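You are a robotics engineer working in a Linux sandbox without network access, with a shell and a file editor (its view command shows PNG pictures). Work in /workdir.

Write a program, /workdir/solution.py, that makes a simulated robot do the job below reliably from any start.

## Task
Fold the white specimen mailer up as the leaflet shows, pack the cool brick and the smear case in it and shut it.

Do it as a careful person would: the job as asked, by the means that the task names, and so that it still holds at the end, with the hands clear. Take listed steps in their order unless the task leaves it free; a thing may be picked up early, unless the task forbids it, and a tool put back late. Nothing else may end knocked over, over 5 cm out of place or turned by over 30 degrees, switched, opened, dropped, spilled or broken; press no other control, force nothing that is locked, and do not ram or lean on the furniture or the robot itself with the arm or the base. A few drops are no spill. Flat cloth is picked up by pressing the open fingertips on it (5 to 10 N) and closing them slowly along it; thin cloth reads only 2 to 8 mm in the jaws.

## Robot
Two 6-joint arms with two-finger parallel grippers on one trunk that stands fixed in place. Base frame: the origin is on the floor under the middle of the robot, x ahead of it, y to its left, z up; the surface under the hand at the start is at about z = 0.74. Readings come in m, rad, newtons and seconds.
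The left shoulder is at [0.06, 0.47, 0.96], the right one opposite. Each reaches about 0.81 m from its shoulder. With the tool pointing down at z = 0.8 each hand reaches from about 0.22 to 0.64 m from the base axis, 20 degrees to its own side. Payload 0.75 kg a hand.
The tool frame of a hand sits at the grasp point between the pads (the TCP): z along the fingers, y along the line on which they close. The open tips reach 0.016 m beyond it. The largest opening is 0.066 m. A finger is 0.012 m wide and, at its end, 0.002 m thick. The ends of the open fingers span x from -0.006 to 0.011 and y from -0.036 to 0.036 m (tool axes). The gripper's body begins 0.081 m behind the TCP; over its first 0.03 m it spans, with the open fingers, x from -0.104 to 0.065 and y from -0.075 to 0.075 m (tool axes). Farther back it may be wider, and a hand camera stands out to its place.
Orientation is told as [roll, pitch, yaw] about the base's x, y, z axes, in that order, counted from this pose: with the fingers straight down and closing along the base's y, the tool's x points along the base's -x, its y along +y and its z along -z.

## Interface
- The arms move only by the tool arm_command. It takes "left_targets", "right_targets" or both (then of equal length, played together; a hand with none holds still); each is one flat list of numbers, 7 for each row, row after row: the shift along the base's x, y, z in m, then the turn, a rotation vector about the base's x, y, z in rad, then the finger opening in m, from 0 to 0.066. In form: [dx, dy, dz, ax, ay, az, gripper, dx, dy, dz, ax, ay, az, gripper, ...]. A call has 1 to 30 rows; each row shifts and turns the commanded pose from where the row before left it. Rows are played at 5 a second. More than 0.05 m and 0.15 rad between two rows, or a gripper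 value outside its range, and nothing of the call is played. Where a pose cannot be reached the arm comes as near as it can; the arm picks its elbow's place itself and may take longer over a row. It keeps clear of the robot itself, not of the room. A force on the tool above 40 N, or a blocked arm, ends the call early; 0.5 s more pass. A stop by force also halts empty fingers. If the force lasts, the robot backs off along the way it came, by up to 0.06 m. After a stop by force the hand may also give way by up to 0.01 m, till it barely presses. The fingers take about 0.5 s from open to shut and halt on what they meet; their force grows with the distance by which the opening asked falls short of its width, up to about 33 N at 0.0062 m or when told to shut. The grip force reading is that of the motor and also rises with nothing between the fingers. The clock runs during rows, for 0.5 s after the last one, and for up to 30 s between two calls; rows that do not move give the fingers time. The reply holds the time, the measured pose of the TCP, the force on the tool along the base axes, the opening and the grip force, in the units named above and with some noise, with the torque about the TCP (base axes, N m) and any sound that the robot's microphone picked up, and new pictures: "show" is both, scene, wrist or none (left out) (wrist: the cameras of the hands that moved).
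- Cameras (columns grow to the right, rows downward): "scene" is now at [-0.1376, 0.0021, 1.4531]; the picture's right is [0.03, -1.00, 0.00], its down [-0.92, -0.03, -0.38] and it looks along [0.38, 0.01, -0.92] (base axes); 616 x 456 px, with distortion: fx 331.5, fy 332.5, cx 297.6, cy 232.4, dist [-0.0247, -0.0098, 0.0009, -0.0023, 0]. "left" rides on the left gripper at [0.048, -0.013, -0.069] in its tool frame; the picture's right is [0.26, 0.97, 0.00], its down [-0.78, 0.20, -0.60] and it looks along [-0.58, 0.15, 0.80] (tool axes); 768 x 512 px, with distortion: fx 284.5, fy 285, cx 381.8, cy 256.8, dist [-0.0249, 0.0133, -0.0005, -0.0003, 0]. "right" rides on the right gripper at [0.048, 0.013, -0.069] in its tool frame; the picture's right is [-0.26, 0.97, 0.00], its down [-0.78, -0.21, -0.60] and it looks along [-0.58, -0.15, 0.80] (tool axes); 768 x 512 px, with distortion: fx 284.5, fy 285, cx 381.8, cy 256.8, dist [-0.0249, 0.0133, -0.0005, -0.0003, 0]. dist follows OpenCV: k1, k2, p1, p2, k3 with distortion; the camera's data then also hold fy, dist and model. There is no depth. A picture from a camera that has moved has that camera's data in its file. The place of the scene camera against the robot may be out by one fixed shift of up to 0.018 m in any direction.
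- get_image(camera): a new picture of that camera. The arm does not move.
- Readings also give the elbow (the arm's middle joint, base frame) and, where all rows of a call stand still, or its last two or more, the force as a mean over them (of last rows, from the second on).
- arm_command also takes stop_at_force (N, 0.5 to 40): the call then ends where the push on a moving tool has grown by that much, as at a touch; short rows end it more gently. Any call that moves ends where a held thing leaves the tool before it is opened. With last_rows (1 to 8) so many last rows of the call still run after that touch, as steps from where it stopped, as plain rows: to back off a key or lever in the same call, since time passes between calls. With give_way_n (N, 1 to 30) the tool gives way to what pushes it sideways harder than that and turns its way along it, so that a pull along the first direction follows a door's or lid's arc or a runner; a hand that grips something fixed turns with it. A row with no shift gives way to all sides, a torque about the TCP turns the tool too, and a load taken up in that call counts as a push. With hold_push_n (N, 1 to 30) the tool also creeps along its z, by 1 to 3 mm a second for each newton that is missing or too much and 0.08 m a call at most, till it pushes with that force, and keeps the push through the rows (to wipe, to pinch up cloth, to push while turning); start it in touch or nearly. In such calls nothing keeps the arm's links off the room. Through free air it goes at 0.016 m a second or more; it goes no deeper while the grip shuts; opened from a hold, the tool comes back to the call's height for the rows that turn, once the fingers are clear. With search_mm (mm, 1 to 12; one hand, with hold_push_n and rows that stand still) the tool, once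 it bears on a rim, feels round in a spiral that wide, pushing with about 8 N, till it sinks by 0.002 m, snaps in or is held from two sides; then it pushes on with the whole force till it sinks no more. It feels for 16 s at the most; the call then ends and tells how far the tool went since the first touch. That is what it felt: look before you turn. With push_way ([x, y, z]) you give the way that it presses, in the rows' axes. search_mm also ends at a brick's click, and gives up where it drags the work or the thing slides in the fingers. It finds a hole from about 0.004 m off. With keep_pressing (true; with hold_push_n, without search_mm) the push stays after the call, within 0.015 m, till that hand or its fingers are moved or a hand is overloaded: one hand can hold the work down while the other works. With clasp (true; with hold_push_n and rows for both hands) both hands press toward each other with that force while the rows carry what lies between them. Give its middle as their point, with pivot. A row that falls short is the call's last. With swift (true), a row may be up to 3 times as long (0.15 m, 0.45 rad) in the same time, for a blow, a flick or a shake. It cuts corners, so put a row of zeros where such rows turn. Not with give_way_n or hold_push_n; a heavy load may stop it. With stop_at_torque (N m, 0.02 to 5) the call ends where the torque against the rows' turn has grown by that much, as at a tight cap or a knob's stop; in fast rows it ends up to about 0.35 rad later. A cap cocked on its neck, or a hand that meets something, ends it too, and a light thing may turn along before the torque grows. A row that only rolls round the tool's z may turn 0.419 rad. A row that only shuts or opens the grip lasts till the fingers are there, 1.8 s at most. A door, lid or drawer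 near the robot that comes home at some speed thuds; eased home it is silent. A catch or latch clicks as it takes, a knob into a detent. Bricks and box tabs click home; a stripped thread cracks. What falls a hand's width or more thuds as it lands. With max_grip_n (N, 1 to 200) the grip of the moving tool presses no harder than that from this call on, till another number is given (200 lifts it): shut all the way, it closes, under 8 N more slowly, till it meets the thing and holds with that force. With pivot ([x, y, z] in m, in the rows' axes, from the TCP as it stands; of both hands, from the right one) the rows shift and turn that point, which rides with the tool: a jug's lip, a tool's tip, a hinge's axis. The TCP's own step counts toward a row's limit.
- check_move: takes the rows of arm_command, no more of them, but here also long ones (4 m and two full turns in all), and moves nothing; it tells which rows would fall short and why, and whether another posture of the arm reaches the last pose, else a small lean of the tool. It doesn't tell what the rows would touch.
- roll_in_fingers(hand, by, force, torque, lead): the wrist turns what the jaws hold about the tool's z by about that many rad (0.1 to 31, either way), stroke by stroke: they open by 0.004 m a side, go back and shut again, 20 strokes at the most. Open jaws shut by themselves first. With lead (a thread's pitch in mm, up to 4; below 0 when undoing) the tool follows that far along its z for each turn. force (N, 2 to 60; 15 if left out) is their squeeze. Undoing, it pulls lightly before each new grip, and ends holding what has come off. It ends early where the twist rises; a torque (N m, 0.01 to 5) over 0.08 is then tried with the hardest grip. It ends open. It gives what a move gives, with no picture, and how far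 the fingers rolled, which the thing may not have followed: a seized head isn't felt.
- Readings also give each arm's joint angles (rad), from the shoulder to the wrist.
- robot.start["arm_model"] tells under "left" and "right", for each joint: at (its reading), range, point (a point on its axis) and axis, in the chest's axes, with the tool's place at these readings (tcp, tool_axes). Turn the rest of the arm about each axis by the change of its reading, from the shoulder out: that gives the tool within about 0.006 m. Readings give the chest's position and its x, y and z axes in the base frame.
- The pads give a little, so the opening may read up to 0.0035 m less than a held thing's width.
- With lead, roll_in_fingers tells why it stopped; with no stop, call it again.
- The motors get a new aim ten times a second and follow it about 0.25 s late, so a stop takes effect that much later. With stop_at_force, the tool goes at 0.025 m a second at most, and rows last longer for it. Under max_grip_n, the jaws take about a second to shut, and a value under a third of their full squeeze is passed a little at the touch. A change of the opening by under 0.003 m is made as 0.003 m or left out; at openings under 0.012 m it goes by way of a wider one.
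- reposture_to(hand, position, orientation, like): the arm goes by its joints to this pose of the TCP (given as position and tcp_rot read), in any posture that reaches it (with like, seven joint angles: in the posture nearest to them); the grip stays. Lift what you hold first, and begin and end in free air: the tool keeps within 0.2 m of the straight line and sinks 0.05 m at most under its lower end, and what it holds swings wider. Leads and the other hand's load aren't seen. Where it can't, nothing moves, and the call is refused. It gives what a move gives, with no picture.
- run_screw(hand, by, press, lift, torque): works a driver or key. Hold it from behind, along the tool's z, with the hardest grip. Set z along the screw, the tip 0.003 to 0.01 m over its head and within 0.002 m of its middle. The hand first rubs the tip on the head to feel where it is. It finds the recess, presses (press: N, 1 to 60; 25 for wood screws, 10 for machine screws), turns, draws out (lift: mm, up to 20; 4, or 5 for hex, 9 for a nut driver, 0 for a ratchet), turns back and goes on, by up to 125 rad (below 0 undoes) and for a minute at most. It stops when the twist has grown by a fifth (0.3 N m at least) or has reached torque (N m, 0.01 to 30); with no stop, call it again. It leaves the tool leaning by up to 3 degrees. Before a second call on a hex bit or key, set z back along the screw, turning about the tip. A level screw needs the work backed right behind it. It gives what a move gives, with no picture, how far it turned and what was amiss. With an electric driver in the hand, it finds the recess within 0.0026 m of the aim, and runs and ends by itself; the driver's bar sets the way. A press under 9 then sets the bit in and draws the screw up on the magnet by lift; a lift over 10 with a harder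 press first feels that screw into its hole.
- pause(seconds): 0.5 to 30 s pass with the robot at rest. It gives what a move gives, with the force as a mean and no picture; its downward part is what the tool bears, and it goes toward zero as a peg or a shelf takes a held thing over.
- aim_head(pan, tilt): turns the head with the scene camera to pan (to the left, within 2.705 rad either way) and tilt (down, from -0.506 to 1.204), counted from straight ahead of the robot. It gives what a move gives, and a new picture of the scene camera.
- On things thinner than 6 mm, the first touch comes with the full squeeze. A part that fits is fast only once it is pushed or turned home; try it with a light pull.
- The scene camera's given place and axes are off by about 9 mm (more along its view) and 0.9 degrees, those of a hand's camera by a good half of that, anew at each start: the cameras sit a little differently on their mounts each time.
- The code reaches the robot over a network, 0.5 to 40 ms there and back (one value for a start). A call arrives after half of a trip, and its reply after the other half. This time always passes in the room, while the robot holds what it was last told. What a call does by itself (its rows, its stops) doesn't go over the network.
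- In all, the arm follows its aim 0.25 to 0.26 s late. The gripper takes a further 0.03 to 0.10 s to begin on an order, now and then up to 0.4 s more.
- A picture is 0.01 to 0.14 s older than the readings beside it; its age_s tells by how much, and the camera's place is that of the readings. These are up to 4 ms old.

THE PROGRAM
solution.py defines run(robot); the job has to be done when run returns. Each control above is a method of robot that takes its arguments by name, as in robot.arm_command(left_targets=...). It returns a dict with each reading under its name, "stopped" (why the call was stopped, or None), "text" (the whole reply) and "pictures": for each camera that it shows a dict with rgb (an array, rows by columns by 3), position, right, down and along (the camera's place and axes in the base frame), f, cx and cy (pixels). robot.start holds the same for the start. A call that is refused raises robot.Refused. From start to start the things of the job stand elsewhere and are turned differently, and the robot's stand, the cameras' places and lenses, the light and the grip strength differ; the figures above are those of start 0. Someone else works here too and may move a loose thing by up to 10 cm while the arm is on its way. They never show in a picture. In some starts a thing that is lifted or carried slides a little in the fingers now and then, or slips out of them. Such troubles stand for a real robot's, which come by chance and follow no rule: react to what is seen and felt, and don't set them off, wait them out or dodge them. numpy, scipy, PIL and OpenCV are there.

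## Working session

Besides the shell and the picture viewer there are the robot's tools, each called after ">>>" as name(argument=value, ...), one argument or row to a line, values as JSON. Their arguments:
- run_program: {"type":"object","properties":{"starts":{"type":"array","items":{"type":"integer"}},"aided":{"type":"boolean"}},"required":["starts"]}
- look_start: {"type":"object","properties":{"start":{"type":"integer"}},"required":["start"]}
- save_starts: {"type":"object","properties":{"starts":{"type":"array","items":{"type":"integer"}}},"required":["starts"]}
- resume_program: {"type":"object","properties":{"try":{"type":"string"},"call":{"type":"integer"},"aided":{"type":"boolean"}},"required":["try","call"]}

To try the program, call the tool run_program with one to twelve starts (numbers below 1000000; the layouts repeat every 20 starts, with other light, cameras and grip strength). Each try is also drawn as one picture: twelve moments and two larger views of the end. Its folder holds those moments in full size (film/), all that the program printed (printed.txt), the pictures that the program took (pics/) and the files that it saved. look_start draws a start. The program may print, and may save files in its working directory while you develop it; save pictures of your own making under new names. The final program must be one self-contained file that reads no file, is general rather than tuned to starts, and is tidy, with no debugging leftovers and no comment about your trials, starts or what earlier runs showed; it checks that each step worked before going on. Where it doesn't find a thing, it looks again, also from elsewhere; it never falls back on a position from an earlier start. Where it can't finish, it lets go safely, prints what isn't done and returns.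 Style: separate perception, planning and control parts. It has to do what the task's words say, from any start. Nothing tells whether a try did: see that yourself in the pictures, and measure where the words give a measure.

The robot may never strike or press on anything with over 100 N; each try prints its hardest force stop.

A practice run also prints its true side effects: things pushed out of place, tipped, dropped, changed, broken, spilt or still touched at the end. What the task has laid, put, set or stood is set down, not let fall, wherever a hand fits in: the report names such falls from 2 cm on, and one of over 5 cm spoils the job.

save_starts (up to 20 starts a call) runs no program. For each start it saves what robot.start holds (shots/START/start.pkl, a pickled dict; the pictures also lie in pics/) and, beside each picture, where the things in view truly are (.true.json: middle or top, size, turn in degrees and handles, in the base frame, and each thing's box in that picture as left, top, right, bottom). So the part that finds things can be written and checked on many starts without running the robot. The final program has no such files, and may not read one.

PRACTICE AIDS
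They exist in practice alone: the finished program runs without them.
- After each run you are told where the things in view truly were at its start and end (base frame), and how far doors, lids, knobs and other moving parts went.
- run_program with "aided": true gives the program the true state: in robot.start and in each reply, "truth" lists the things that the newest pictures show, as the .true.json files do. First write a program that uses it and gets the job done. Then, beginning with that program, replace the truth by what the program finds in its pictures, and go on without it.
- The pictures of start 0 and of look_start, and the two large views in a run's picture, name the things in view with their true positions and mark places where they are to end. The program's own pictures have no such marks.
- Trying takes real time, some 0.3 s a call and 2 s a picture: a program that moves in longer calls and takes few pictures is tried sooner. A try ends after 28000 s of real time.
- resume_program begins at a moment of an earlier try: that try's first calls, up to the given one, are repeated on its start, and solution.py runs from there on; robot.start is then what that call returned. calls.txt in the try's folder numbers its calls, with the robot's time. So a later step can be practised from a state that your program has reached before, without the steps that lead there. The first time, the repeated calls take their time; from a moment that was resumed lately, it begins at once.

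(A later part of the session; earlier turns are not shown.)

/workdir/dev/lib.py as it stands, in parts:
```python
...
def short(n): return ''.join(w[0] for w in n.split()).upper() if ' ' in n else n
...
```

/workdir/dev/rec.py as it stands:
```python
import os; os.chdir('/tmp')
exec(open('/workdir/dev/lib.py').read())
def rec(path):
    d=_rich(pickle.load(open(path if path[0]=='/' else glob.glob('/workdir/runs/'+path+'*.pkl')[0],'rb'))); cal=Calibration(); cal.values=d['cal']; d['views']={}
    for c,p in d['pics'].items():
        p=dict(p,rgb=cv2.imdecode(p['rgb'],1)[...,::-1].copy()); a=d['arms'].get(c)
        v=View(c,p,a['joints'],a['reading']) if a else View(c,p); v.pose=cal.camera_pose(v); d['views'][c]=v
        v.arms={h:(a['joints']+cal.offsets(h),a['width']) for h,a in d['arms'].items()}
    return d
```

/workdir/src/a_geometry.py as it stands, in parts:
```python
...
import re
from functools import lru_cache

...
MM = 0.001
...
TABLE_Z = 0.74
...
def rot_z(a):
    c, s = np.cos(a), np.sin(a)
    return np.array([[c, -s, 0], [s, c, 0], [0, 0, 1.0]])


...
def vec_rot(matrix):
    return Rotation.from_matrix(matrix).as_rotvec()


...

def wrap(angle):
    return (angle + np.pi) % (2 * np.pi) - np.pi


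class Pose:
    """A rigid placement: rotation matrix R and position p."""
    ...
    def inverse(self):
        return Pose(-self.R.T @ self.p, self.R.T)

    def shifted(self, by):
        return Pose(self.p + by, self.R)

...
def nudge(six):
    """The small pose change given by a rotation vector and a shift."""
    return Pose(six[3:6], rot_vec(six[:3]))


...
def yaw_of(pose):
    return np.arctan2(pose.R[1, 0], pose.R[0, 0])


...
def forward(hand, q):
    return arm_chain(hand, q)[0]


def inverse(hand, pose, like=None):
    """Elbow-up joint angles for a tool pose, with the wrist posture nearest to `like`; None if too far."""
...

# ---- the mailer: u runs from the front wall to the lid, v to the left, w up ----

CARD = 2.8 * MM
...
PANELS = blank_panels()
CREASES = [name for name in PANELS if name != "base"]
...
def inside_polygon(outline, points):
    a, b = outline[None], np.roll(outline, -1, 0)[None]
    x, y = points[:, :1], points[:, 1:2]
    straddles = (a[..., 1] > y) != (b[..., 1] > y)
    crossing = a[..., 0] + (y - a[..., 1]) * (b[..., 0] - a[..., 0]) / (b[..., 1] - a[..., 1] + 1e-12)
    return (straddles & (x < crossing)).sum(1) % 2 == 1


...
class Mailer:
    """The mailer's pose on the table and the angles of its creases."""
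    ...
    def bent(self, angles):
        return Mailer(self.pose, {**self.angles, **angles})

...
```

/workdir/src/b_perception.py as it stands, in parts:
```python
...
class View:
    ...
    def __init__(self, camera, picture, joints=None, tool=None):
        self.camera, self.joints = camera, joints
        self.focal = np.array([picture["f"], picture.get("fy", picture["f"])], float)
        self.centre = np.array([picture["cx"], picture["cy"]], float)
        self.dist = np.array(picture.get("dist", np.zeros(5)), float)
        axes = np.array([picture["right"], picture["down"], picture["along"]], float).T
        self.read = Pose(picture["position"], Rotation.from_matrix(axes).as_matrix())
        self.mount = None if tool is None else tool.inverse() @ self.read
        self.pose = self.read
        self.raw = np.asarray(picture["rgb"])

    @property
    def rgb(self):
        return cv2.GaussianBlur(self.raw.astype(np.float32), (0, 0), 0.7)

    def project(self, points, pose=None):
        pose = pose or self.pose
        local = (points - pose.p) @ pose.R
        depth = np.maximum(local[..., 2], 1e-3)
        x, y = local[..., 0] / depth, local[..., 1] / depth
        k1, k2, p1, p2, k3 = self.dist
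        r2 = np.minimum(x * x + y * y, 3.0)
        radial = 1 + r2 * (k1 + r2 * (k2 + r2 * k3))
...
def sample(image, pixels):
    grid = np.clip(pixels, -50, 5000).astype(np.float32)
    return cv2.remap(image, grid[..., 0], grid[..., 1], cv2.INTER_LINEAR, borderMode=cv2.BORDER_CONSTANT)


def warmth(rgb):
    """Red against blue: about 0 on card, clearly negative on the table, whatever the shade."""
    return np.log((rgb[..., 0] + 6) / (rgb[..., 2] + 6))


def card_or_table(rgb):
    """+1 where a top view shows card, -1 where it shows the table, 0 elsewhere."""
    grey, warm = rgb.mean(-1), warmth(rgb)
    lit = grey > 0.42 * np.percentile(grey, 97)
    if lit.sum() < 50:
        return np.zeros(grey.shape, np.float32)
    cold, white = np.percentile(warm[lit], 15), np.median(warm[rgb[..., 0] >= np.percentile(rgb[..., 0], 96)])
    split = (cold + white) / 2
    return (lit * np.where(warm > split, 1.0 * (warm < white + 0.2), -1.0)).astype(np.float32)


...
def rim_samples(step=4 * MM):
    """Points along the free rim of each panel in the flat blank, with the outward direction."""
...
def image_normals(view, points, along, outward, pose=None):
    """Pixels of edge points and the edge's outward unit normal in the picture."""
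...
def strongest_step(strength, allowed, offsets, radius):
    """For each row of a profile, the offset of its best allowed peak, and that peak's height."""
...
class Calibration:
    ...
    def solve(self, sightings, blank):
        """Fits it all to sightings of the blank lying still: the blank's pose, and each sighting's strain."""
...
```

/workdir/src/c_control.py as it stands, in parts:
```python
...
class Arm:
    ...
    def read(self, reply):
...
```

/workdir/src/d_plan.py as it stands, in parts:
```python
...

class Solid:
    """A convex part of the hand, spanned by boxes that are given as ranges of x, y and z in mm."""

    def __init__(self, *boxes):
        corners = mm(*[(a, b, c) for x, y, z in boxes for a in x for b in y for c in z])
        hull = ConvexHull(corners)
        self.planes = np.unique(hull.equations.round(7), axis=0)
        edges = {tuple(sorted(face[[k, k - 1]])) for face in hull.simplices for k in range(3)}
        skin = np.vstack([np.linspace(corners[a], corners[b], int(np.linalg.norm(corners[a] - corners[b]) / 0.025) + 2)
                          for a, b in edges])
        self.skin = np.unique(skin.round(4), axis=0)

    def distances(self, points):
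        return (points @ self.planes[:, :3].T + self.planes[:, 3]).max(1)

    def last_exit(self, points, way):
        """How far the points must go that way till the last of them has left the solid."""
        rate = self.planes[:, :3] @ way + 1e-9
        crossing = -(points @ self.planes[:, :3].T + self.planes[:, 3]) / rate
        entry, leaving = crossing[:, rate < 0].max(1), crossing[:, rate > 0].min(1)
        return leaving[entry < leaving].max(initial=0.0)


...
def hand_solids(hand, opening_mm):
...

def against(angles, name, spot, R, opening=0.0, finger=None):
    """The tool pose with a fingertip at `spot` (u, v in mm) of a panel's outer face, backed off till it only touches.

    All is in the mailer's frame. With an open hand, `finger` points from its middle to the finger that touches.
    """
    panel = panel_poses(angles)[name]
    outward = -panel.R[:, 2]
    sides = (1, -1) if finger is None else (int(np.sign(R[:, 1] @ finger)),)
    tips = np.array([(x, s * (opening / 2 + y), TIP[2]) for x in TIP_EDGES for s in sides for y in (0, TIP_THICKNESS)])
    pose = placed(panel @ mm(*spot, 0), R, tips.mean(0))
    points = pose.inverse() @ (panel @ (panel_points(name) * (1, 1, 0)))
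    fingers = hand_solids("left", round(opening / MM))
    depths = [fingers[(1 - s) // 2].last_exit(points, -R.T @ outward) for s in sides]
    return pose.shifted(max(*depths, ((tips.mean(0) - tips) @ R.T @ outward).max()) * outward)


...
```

View /tmp/a.png

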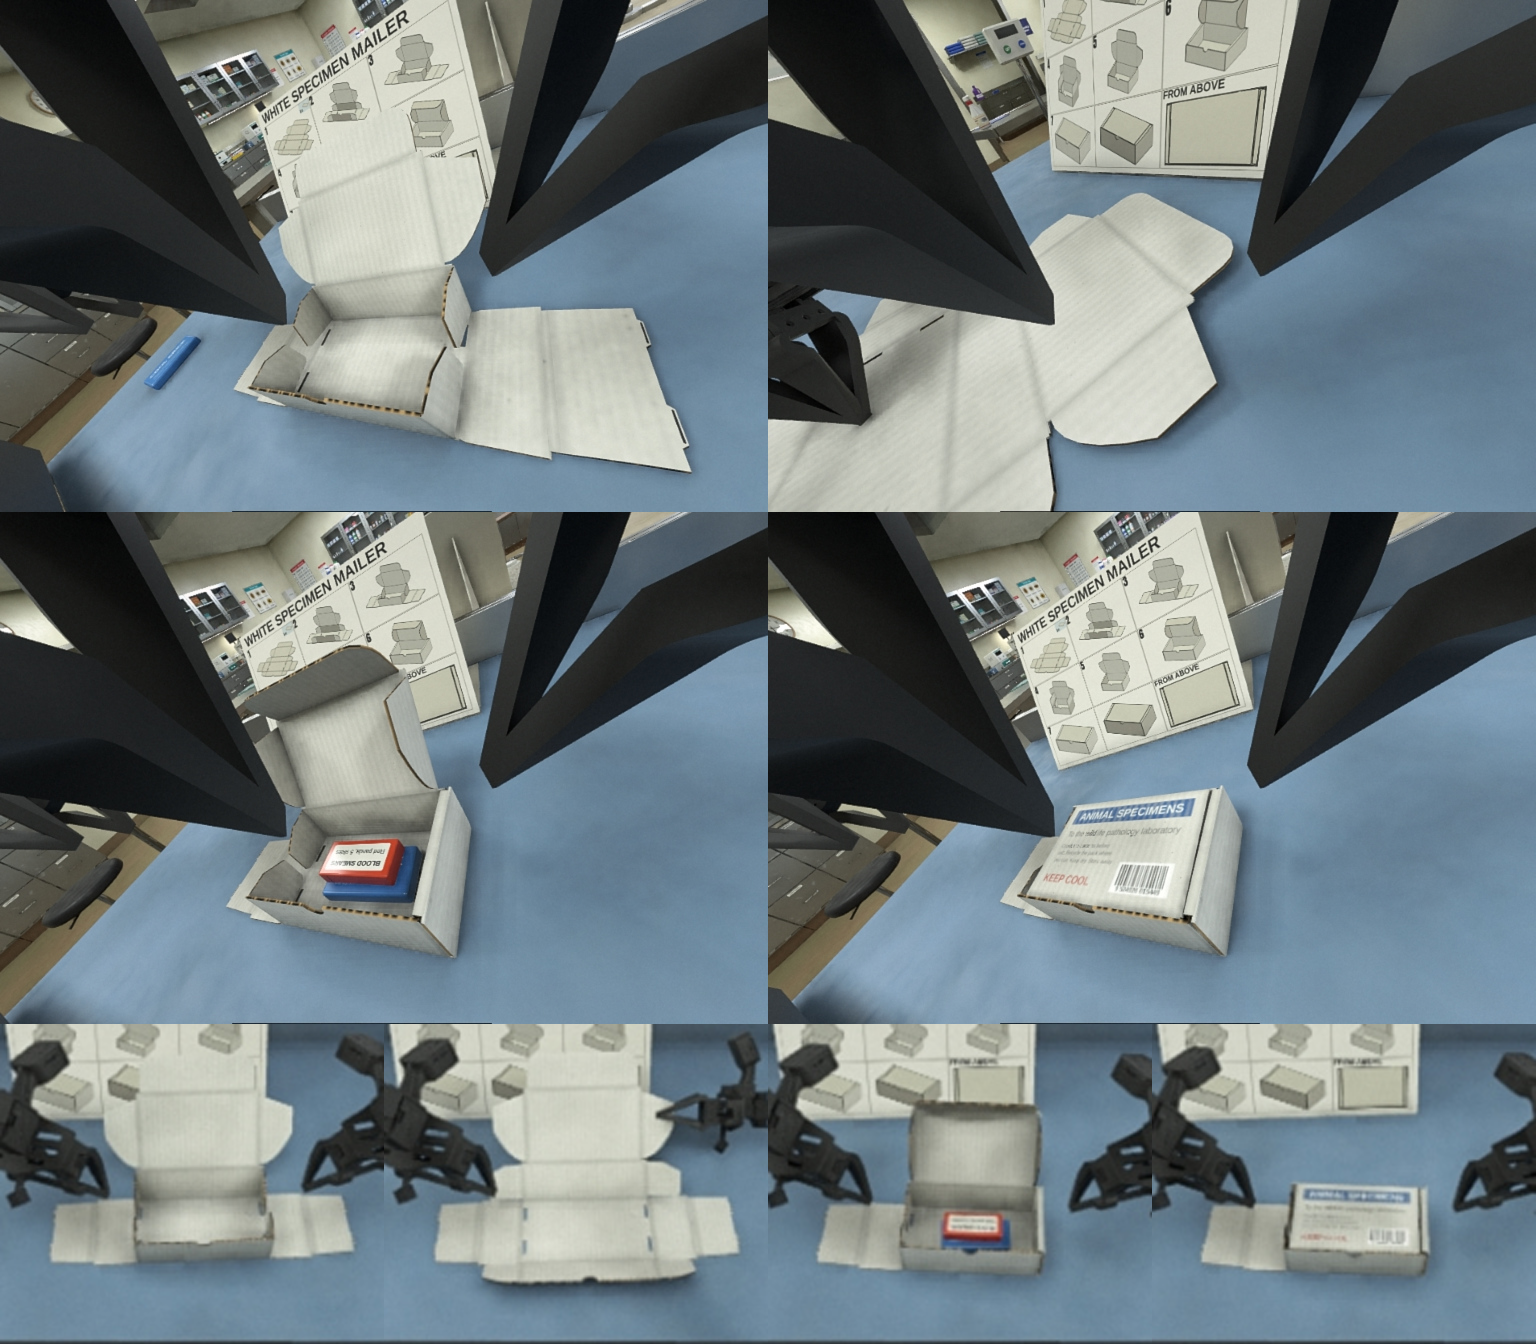

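```bash
cd /workdir && python3 - <<'E'
# move the hand model into the geometry part, since perception needs it too
d=open('src/d_plan.py').read()
a=d.index('class Solid:'); b=d.index('def against(')
hand=d[a:b]; d=d[:a]+d[b:]
open('src/d_plan.py','w').write(d)
hand=hand.replace('''    def last_exit(''','''    def hides(self, eye, points):
        outside = self.planes[:, :3] @ eye + self.planes[:, 3]
        rate = (points - eye) @ self.planes[:, :3].T + 1e-12
        entry, leaving = np.where(rate < 0, -outside / rate, 0).max(1), np.where(rate > 0, -outside / rate, 1).min(1)
        return (entry < leaving) & (outside.max() > 2 * MM)

    def last_exit(''')
g=open('src/a_geometry.py').read()
g=g.replace('# ---- the mailer: u runs','# ---- the hands ----\n\n'+hand+'# ---- the mailer: u runs')
open('src/a_geometry.py','w').write(g)
E
cat > src/b_track.py <<'E'


# ---- following the mailer while it is folded ----

def lineage(name):
    return [] if name == "base" else [name] + lineage(PANELS[name].parent)


def edge_samples():
    """Points on all cut edges and creases: their panel's number, place, outward direction, and whether cut."""
    rows = []
    for number, (name, rim) in enumerate(rim_samples(5 * MM).items()):
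        beyond = rim[:, :2] + 2.5 * MM * rim[:, 2:]
        joined = {other: inside_polygon(panel.outline, beyond) for other, panel in PANELS.items()}
        to_child = np.any([joined[other] & (PANELS[other].parent == name) for other in PANELS], 0)
        cut = ~joined.get(PANELS[name].parent, to_child)
        tab = cut & name.endswith("inner") & (np.abs(rim[:, 3]) > 0.9) & (np.abs(np.abs(rim[:, 0]) - 0.03) < 0.014)
        rows.append(np.c_[np.full(len(rim), number), rim, cut][~to_child & ~tab])
    rows = np.vstack(rows)
    level = np.zeros(len(rows))
    return rows[:, 0].astype(int), np.c_[rows[:, 1:3], level + CARD / 2], np.c_[rows[:, 3:5], level], rows[:, 5] > 0


EDGE_PANEL, EDGE_PLACE, EDGE_OUTWARD, EDGE_CUT = edge_samples()
EDGE_TURNS_WITH = {crease: np.array([crease in lineage(name) for name in PANELS])[EDGE_PANEL] for crease in CREASES}


def card_depth(panels, eye, rays):
    """How far along each unit ray from `eye` the nearest panel lies."""
    depth = np.full(len(rays), np.inf)
    for name, pose in panels.items():
        start, ways, outline = pose.inverse() @ eye, rays @ pose.R, PANELS[name].outline
        distance = (CARD / 2 - start[2]) / (ways[:, 2] + 1e-12)
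        spots = start[:2] + distance[:, None] * ways[:, :2]
        hit = (distance > 0) & (distance < depth) & ((spots > outline.min(0)) & (spots < outline.max(0))).all(1)
        hit[hit] = inside_polygon(outline, spots[hit])
        depth[hit] = distance[hit]
    return depth


class Edges:
    """The mailer's edges that a view should show: brown lines amid card, and steps from card to the background."""

    def __init__(self, view, mailer, chosen=slice(None)):
        self.view, panels, eye = view, mailer.panels(), view.pose.p
        numbers = np.arange(len(EDGE_PANEL))[chosen]
        cut = EDGE_CUT[numbers]
        R = np.array([pose.R for pose in panels.values()])[EDGE_PANEL[numbers]]
        middle = np.array([pose.p for pose in panels.values()])[EDGE_PANEL[numbers]]
        middle += np.einsum("nij,nj->ni", R, EDGE_PLACE[numbers])
        outward = np.einsum("nij,nj->ni", R, EDGE_OUTWARD[numbers])
        distance = np.linalg.norm(middle - eye, axis=1, keepdims=True)
        sight, pixel = (middle - eye) / distance, distance / view.focal[0]
        facing = -R[:, :, 2] * np.sign(dots(R[:, :, 2], sight))[:, None]
        along = np.cross(facing, outward)
        across = np.cross(sight, along)
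        across /= np.linalg.norm(across, axis=1, keepdims=True)

        beyond = middle + (CARD / 2 + 2.5 * pixel) * across - eye
        behind = card_depth(panels, eye, beyond / np.linalg.norm(beyond, axis=1, keepdims=True))
        line = np.isfinite(behind)
        points = middle + ~line[:, None] * CARD / 2 * np.where(cut[:, None], facing, across)
        pixels, normals = image_normals(view, points, along, across)
        width = cut * np.maximum(dots(view.project(points - CARD * facing) - pixels, normals), 0)
        seen = (np.minimum(card_depth(panels, eye, sight), behind) > distance[:, 0] - 4 * MM) & view.shows(points)
        seen &= ~line | ((width > 1.3) & (behind > distance[:, 0] + 8 * MM))
        self.numbers, self.points, self.pixels, self.normals = numbers[seen], points[seen], pixels[seen], normals[seen]
        self.line, self.width = line[seen], width[seen]

    def search(self, radius):
        """How far out each edge really lies, in pixels, and which were found."""
        if len(self.pixels) == 0:
            return np.zeros(0), np.zeros(0, bool)
        view, offsets = self.view, np.arange(-radius - 0.5, radius + 0.6, 0.5)
        tangent = self.normals[:, None, ::-1] * (1, -1)

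        def colour(shift):
            pixels = self.pixels[:, None] + (offsets + np.reshape(shift, (-1, 1)))[..., None] * self.normals[:, None]
            return sum(sample(view.rgb, pixels + k * tangent) for k in (-2, 0, 2)) / 3

        table, card = view.tints
        inner, outer = view.whiteness(colour(-1)), view.whiteness(colour(1))
        far = colour(self.width + 2.5)
        brown = warmth(colour(self.width / 2)) > card + 0.1
        step = (outer < 0.72 * inner) & (np.abs(warmth(colour(-2.5)) - card) < 0.2)
        step &= ((warmth(far) < (table + card) / 2) & (far[..., 2] > 0.3 * inner)) | (brown & (self.width > 1.5)[:, None])

        flanks = np.minimum(*(view.whiteness(colour(k * (self.width / 2 + 1))) for k in (-1, 1)))
        core = sum(colour(k * self.width / 3) for k in (-1, 0, 1)) / 3
        valley = (view.whiteness(core) < 0.7 * flanks) & (warmth(core) > card + 0.1)

        line = self.line[:, None]
        strength = np.where(line, flanks - view.whiteness(core), inner - outer)
        offset, height = strongest_step(strength, np.where(line, valley, step), offsets, radius)
        return offset, height > 12

    def support(self, radius):
        """How well each edge is borne out by the picture, from 0 to 1."""
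        offset, found = self.search(radius)
        return found * (1 - 0.5 * np.minimum((offset / radius) ** 2, 1))


def evidence(views, mailer, chosen=slice(None), radius=2.0):
    """Edges that are borne out count for a shape of the mailer, those that are missing count against it."""
    return sum((Edges(view, mailer, chosen).support(radius) - 0.3).sum() for view in views)


def scan_crease(views, mailer, crease, reach):
    """The mailer with one crease turned to where the pictures show it."""
    start = mailer.angles[crease]
    turn = max(np.arange(-reach, reach + 1, 3.0), key=lambda turn: evidence(
        views, mailer.bent({crease: start + turn}), EDGE_TURNS_WITH[crease], 3.0) - 0.05 * abs(turn))
    return mailer.bent({crease: start + turn})


def fit_mailer(views, mailer, creases, radii, chosen=slice(None)):
    """Adjusts the mailer's place, the given creases and, a little, the cameras' poses to the edges found."""
    count = 3 + len(creases)
    spread = np.r_[0.05, 0.05, 0.3, [0.2] * len(creases), np.tile([0.008] * 3 + [0.0015] * 3, len(views))]
    for radius in radii:
        panels, centre = mailer.panels(), mailer.pose.p
        slopes, offsets, strayed = [], [], [np.zeros(count)]
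        for k, view in enumerate(views):
            edges = Edges(view, mailer, chosen)
            offset, found = edges.search(max(radius / 2, 2) if view.camera == "scene" else radius)
            points, normals = edges.points[found], edges.normals[found]
            pull = np.stack([dots(view.project(points + 1e-4 * e) - edges.pixels[found], normals) / 1e-4 for e in np.eye(3)], 1)
            moment = np.cross(points - centre, pull)
            rows = np.zeros((len(points), len(spread)))
            rows[:, :3] = np.c_[pull[:, :2], moment[:, 2]]
            for column, crease in enumerate(creases, 3):
                pose, panel = panels[crease], PANELS[crease]
                rows[:, column] = np.cross(points - pose @ panel.pivot, pull) @ (pose.R @ panel.axis)
                rows[:, column] *= EDGE_TURNS_WITH[crease][edges.numbers[found]]
            rows[:, count + 6 * k:count + 6 * k + 6] = -np.c_[moment, pull]
            moved = view.pose @ view.expected.inverse()
            strayed.append(np.r_[vec_rot(moved.R), moved @ centre - centre])
            slopes.append(rows)
            offsets.append(offset[found])
        slopes, offsets, change = np.vstack(slopes), np.concatenate(offsets), np.zeros(len(spread))
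        for scale in np.geomspace(radius, max(radius / 6, 0.5), 6):
            weights = 0.4 / (1 + ((offsets - slopes @ change) / scale) ** 2)
            change = np.linalg.solve(slopes.T * weights @ slopes + np.diag(spread ** -2),
                                     slopes.T @ (weights * offsets) - np.concatenate(strayed) / spread ** 2)
        turned = {crease: mailer.angles[crease] + np.degrees(turn) for crease, turn in zip(creases, change[3:])}
        mailer = Mailer(Pose(centre + (*change[:2], 0), rot_z(change[2]) @ mailer.pose.R), {**mailer.angles, **turned})
        for view, six in zip(views, change[count:].reshape(-1, 6)):
            view.pose = Pose(centre) @ nudge(six) @ Pose(-centre) @ view.pose
    return mailer


def search_mailer(view, mailer, reach, turns):
    """The mailer moved to where its outline against the table fits a view best."""
    table, card = view.tints
    split, lit = (table + card) / 2, view.rgb.max(-1) > 50
    is_table, is_card = (np.float32(lit & mask) for mask in (warmth(view.rgb) < split, warmth(view.rgb) > split))
    shifts = np.mgrid[-reach:reach + MM:5 * MM, -reach:reach + MM:5 * MM, 0:1].reshape(3, -1).T
    best = (-np.inf, mailer)
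    for turn in turns:
        turned = Mailer(mailer.pose @ Pose(R=rot_z(turn)), mailer.angles)
        edges = Edges(view, turned, slice(None, None, 2))
        pixels, out = view.project(edges.points[~edges.line] + shifts[:, None]), 2.5 * edges.normals[~edges.line]
        if pixels.size:
            scores = (sample(is_card, pixels - out) * sample(is_table, pixels + out)).sum(1)
            scores -= 30 * np.linalg.norm(shifts, axis=1) + 3 * abs(turn)
            if scores.max() > best[0]:
                best = (scores.max(), Mailer(turned.pose.shifted(shifts[scores.argmax()]), mailer.angles))
    return best[1]


def track_mailer(views, mailer, creases):
    """Where the mailer is and how the given creases stand, from views of which the first is the scene camera's."""
    mailer = search_mailer(views[0], mailer, 0.12, np.radians(np.arange(-24, 25, 4)))
    mailer = fit_mailer(views[:1], mailer, [], (8, 4))
    steady = ~np.any([EDGE_TURNS_WITH[crease] for crease in creases] + [np.zeros(len(EDGE_PANEL), bool)], 0)
    mailer = fit_mailer(views, mailer, [], (10, 5), steady)
    for crease in sorted(creases, key=CREASES.index):
        mailer = scan_crease(views, mailer, crease, 30)
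    return fit_mailer(views, mailer, creases, (6, 4, 3, 2))
E
python3 - <<'E'
s=open('/workdir/src/b_perception.py').read()
s=s.replace('''    @property
    def rgb(self):
        return cv2.GaussianBlur(self.raw.astype(np.float32), (0, 0), 0.7)
''','''    @cached_property
    def rgb(self):
        return cv2.GaussianBlur(self.raw.astype(np.float32), (0, 0), 0.7)

    @cached_property
    def tints(self):
        """The warmth of the table and of white card in this picture."""
        spots = np.mgrid[0.2:0.65:60j, -0.45:0.45:120j, TABLE_Z:TABLE_Z:1j].reshape(3, -1).T
        colours = sample(self.rgb, self.project(spots)[None])[0]
        return tints(colours)

    def whiteness(self, rgb):
        """The brightness of card; it falls to nothing on the blue table and on brown cut edges."""
        table, card = np.exp(self.tints)
        red, blue = rgb[..., 0], rgb[..., 2]
        return np.maximum(np.minimum((red - table * blue) / max(card - table, 0.15), 2 * blue - red / card), 0)

    def shows(self, points):
        """Which points are in the picture and not behind a hand."""
        pixels, local = self.project(points), self.pose.inverse() @ points
        seen = ((pixels > 8) & (pixels < np.array(self.raw.shape[1::-1]) - 8)).all(1)
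        seen &= np.linalg.norm(local[:, :2], axis=1) < 1.7 * local[:, 2]
        for hand, (tool, opening) in self.hands.items():
            eye, local = tool.inverse() @ self.expected.p, tool.inverse() @ points
            for solid in hand_solids(hand, round(opening / MM)):
                seen &= ~solid.hides(eye, local)
        return seen
''').replace("        self.pose = self.read\n","        self.pose = self.expected = self.read\n        self.hands = {}\n")
s=s.replace('''def card_or_table(rgb):''','''def tints(rgb):
    """The warmth of the table and of card, among colours that hold both."""
    grey, warm = rgb.mean(-1), warmth(rgb)
    lit = grey >= 0.42 * np.percentile(grey, 97)
    return np.percentile(warm[lit], 25), np.median(warm[rgb[..., 0] >= np.percentile(rgb[..., 0], 97)])


def card_or_table(rgb):''')
open('/workdir/src/b_perception.py','w').write(s)
g=open('/workdir/src/a_geometry.py').read()
g=g.replace("from functools import lru_cache","from functools import cached_property, lru_cache").replace('''def wrap(angle):''','''def dots(a, b):
    return (a * b).sum(-1)


def wrap(angle):''')
open('/workdir/src/a_geometry.py','w').write(g)
r=open('/workdir/dev/rec.py').read()
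r=r.replace("v.pose=cal","v.pose=v.expected=cal").replace("v.arms={h:(a['joints']+cal.offsets(h),a['width'])","v.hands={h:(forward(h,a['joints']+cal.offsets(h)),a['width'])")
r+='''
def overlay(v,m,zoom=1,radius=2):
    im=cv2.resize(v.raw[...,::-1],None,fx=zoom,fy=zoom,interpolation=cv2.INTER_CUBIC); e=Edges(v,m); off,ok=e.search(radius)
    for p,k,l in zip(e.pixels,ok,e.line): cv2.circle(im,tuple(np.int32(((p+0.5)*zoom-0.5)*16)),20,((255,0,255) if l else (0,255,0)) if k else (0,0,255),-1,cv2.LINE_AA,4)
    return im
'''
open('/workdir/dev/rec.py','w').write(r)
E
cat > dev/vt.py <<'E'
"""python3 dev/vt.py 'glob' [draw]: test the tracker on recorded measurements"""
import sys,time
exec(open('/workdir/dev/rec.py').read())
rows=[]
for f in sorted(glob.glob('/workdir/runs/'+sys.argv[1]+'*.pkl')):
    d=rec(f); V=[d['views'][c] for c in ('scene','left','right') if c in d['views']]; t=time.time()
    m=track_mailer(V,Mailer(d['prior']['pose'],d['prior']['angles']),d['creases'])
    sup=[Edges(v,m).search(2)[1] for v in V]
    print(f[14:-4],((m.pose.p-d['B'].p)[:2]*1000).round(1),np.degrees(yaw_of(m.pose)-yaw_of(d['B'])).round(1),*[f"{short(c)}={m.angles[c]:.0f}"+(f"({m.angles[c]-d['A'][c]:+.1f})" if c in d['A'] else '') for c in d['creases']],'|',*[f'{s.sum()}/{len(s)}' for s in sup],'|',*[round(np.linalg.norm(v.pose@v.expected.inverse()@m.pose.p-m.pose.p)*1000,1) for v in V],f'{time.time()-t:.1f}s')
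    if len(sys.argv)>2 and len(V)==3: rows.append(np.hstack([overlay(V[0],m,3)[3*125:3*125+512,3*200:3*400]]+[overlay(v,m)[::-1,::-1] for v in V[1:]]))
if rows: cv2.imwrite('/tmp/a.png',np.vstack(rows[:4]))
E
python3 dev/vt.py '070_start1/m_'; python3 dev/vt.py '070_start8/m_'
```

```text
070_start1/m_049 [ 3.  -1.9] -0.7 | 177/236 | 0.1 0.5s
070_start1/m_085 [ 2.5 -1.5] -0.6 | 114/178 38/39 26/45 | 0.4 0.4 1.3 0.4s
070_start1/m_094 [ 2.2 -1.4] -0.4 | 105/172 43/44 38/47 | 0.4 0.7 1.3 0.4s
070_start1/m_106 [ 2.6 -2.2] -0.4 back=-1(-0.7) lid=6(+0.7) | 129/197 8/14 79/81 | 0.4 0.2 0.6 1.0s
070_start1/m_121 [ 3.2 -3.3] -0.6 back=43(-1.3) lid=6(+1.4) | 162/207 159/161 2/41 | 0.6 0.2 0.8 1.0s
070_start1/m_135 [ 2.5 -3. ] -0.6 front=31 back=43(-1.1) lid=6(+1.1) | 164/221 151/188 8/42 | 0.2 0.3 0.1 1.3s
070_start1/m_155 [ 2.  -3.1] -0.7 front=32(+0.2) back=83(-2.9) lid=-19 | 175/230 30/31 160/223 | 0.5 0.6 1.1 1.3s
070_start1/m_170 [ 2.9 -2.7] -0.9 front=88 back=85 lid=-25 LBE=-21(-0.0) LFE=-13(+0.3) RBE=-21(+0.2) RFE=-13(+0.2) | 180/240 225/293 218/291 | 0.2 0.9 0.6 2.2s
070_start1/m_191 [ 2.8 -3.4] -0.7 front=84 back=78 lid=-25 LBE=88(-1.4) LFE=87(-2.4) RBE=-21(+0.4) RFE=-12(+0.5) | 186/242 239/302 203/278 | 0.3 0.6 0.8 2.2s
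070_start1/m_212 [ 2.6 -3.2] -0.7 front=84 back=78 lid=-25 LBE=88(-1.6) LFE=87(-2.3) RBE=91(-1.3) RFE=86(-1.3) | 185/237 220/283 207/281 | 0.3 0.3 0.5 2.1s
070_start1/m_231 [ 2.8 -3.2] -0.8 front=89 back=86 lid=-20 LBE=88(-1.5) LFE=87(-2.1) RBE=91(-1.0) RFE=86(-1.0) | 183/233 208/282 194/273 | 0.2 0.4 0.6 2.2s
070_start1/m_267 [ 3.3 -3.4] -0.5 front=88 back=88 lid=-23 RO=89(-0.7) RT=61(-19.9) RI=127(+28.4) | 189/247 227/295 134/225 | 0.7 1.2 0.7 2.1s
070_start1/m_312 [ 3.3 -3.6] -0.7 front=91 back=88 lid=-24(+0.1) LO=94(+94.4) LT=75(+74.7) LI=99(+99.0) | 148/264 149/254 116/241 | 0.6 0.7 0.6 2.1s
070_start1/m_333 [ 3.  -3.3] -0.4 lid=-25 | 185/231 218/299 152/236 | 0.8 1.1 0.6 0.8s
070_start1/m_354 [ 2.9 -3.2] -0.5 lid=-26 | 185/236 216/294 148/231 | 0.6 0.6 0.7 0.9s
070_start1/m_392 [ 3.  -3.2] -0.3 lid=-26 tuck=64(+0.7) RW=89(-0.9) | 190/237 235/285 174/253 | 1.0 0.7 0.5 1.3s
070_start1/m_419 [ 3.3 -3. ] -0.5 lid=-25 tuck=63(+0.0) LW=90(-1.5) RW=89(-0.9) | 199/241 262/318 162/242 | 1.0 0.5 0.6 1.5s
070_start1/m_439 [ 2.9 -3.1] -0.4 lid=87(-3.9) tuck=86(-2.9) | 216/223 228/253 172/189 | 1.4 0.5 2.6 0.9s
070_start8/m_049 [-2.   1.9] 0.1 | 155/235 | 0.1 0.4s
070_start8/m_084 [-3.3  2.6] 0.0 | 112/184 43/44 48/49 | 0.8 1.9 1.2 0.4s
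070_start8/m_096 [-2.3  2.7] 0.1 back=0(+0.1) lid=2(-0.2) | 130/196 10/11 79/81 | 0.4 0.9 0.4 1.0s
070_start8/m_111 [-2.8  2.2] 0.3 back=45(+0.6) lid=7(+2.0) | 163/209 145/165 6/42 | 0.4 0.6 0.4 1.0s
070_start8/m_125 [-0.9  3.5] -0.6 front=29 back=45(-0.4) lid=2(-2.0) | 162/213 96/174 7/49 | 2.3 2.0 0.5 1.3s
070_start8/m_143 [-3.1  1.9] -0.0 front=34(+1.2) back=81(-0.9) lid=-28 | 160/220 11/28 144/231 | 1.3 1.5 1.8 1.3s
070_start8/m_160 [-2.2  2.7] 0.2 front=88 back=80 lid=-22 LBE=-11(-0.6) LFE=-13(+0.2) RBE=-10(+0.2) RFE=-13(+0.0) | 163/216 203/286 187/261 | 0.4 0.8 1.0 2.2s
070_start8/m_181 [-2.6  2.4] 0.4 front=81 back=71 lid=-25 LBE=89(-1.2) LFE=84(-2.5) RBE=-10(+0.2) RFE=-13(+0.3) | 176/224 206/292 190/279 | 0.5 1.0 0.7 2.2s
```

```bash
cd /workdir && python3 dev/vt.py '070_start[18]/m_[124][236][579]' draw | cut -c1-30
```

```text
070_start1/m_135 [ 2.5 -3. ] -
070_start1/m_267 [ 3.3 -3.4] -
070_start1/m_439 [ 2.9 -3.1] -
070_start8/m_125 [-0.9  3.5] -
```

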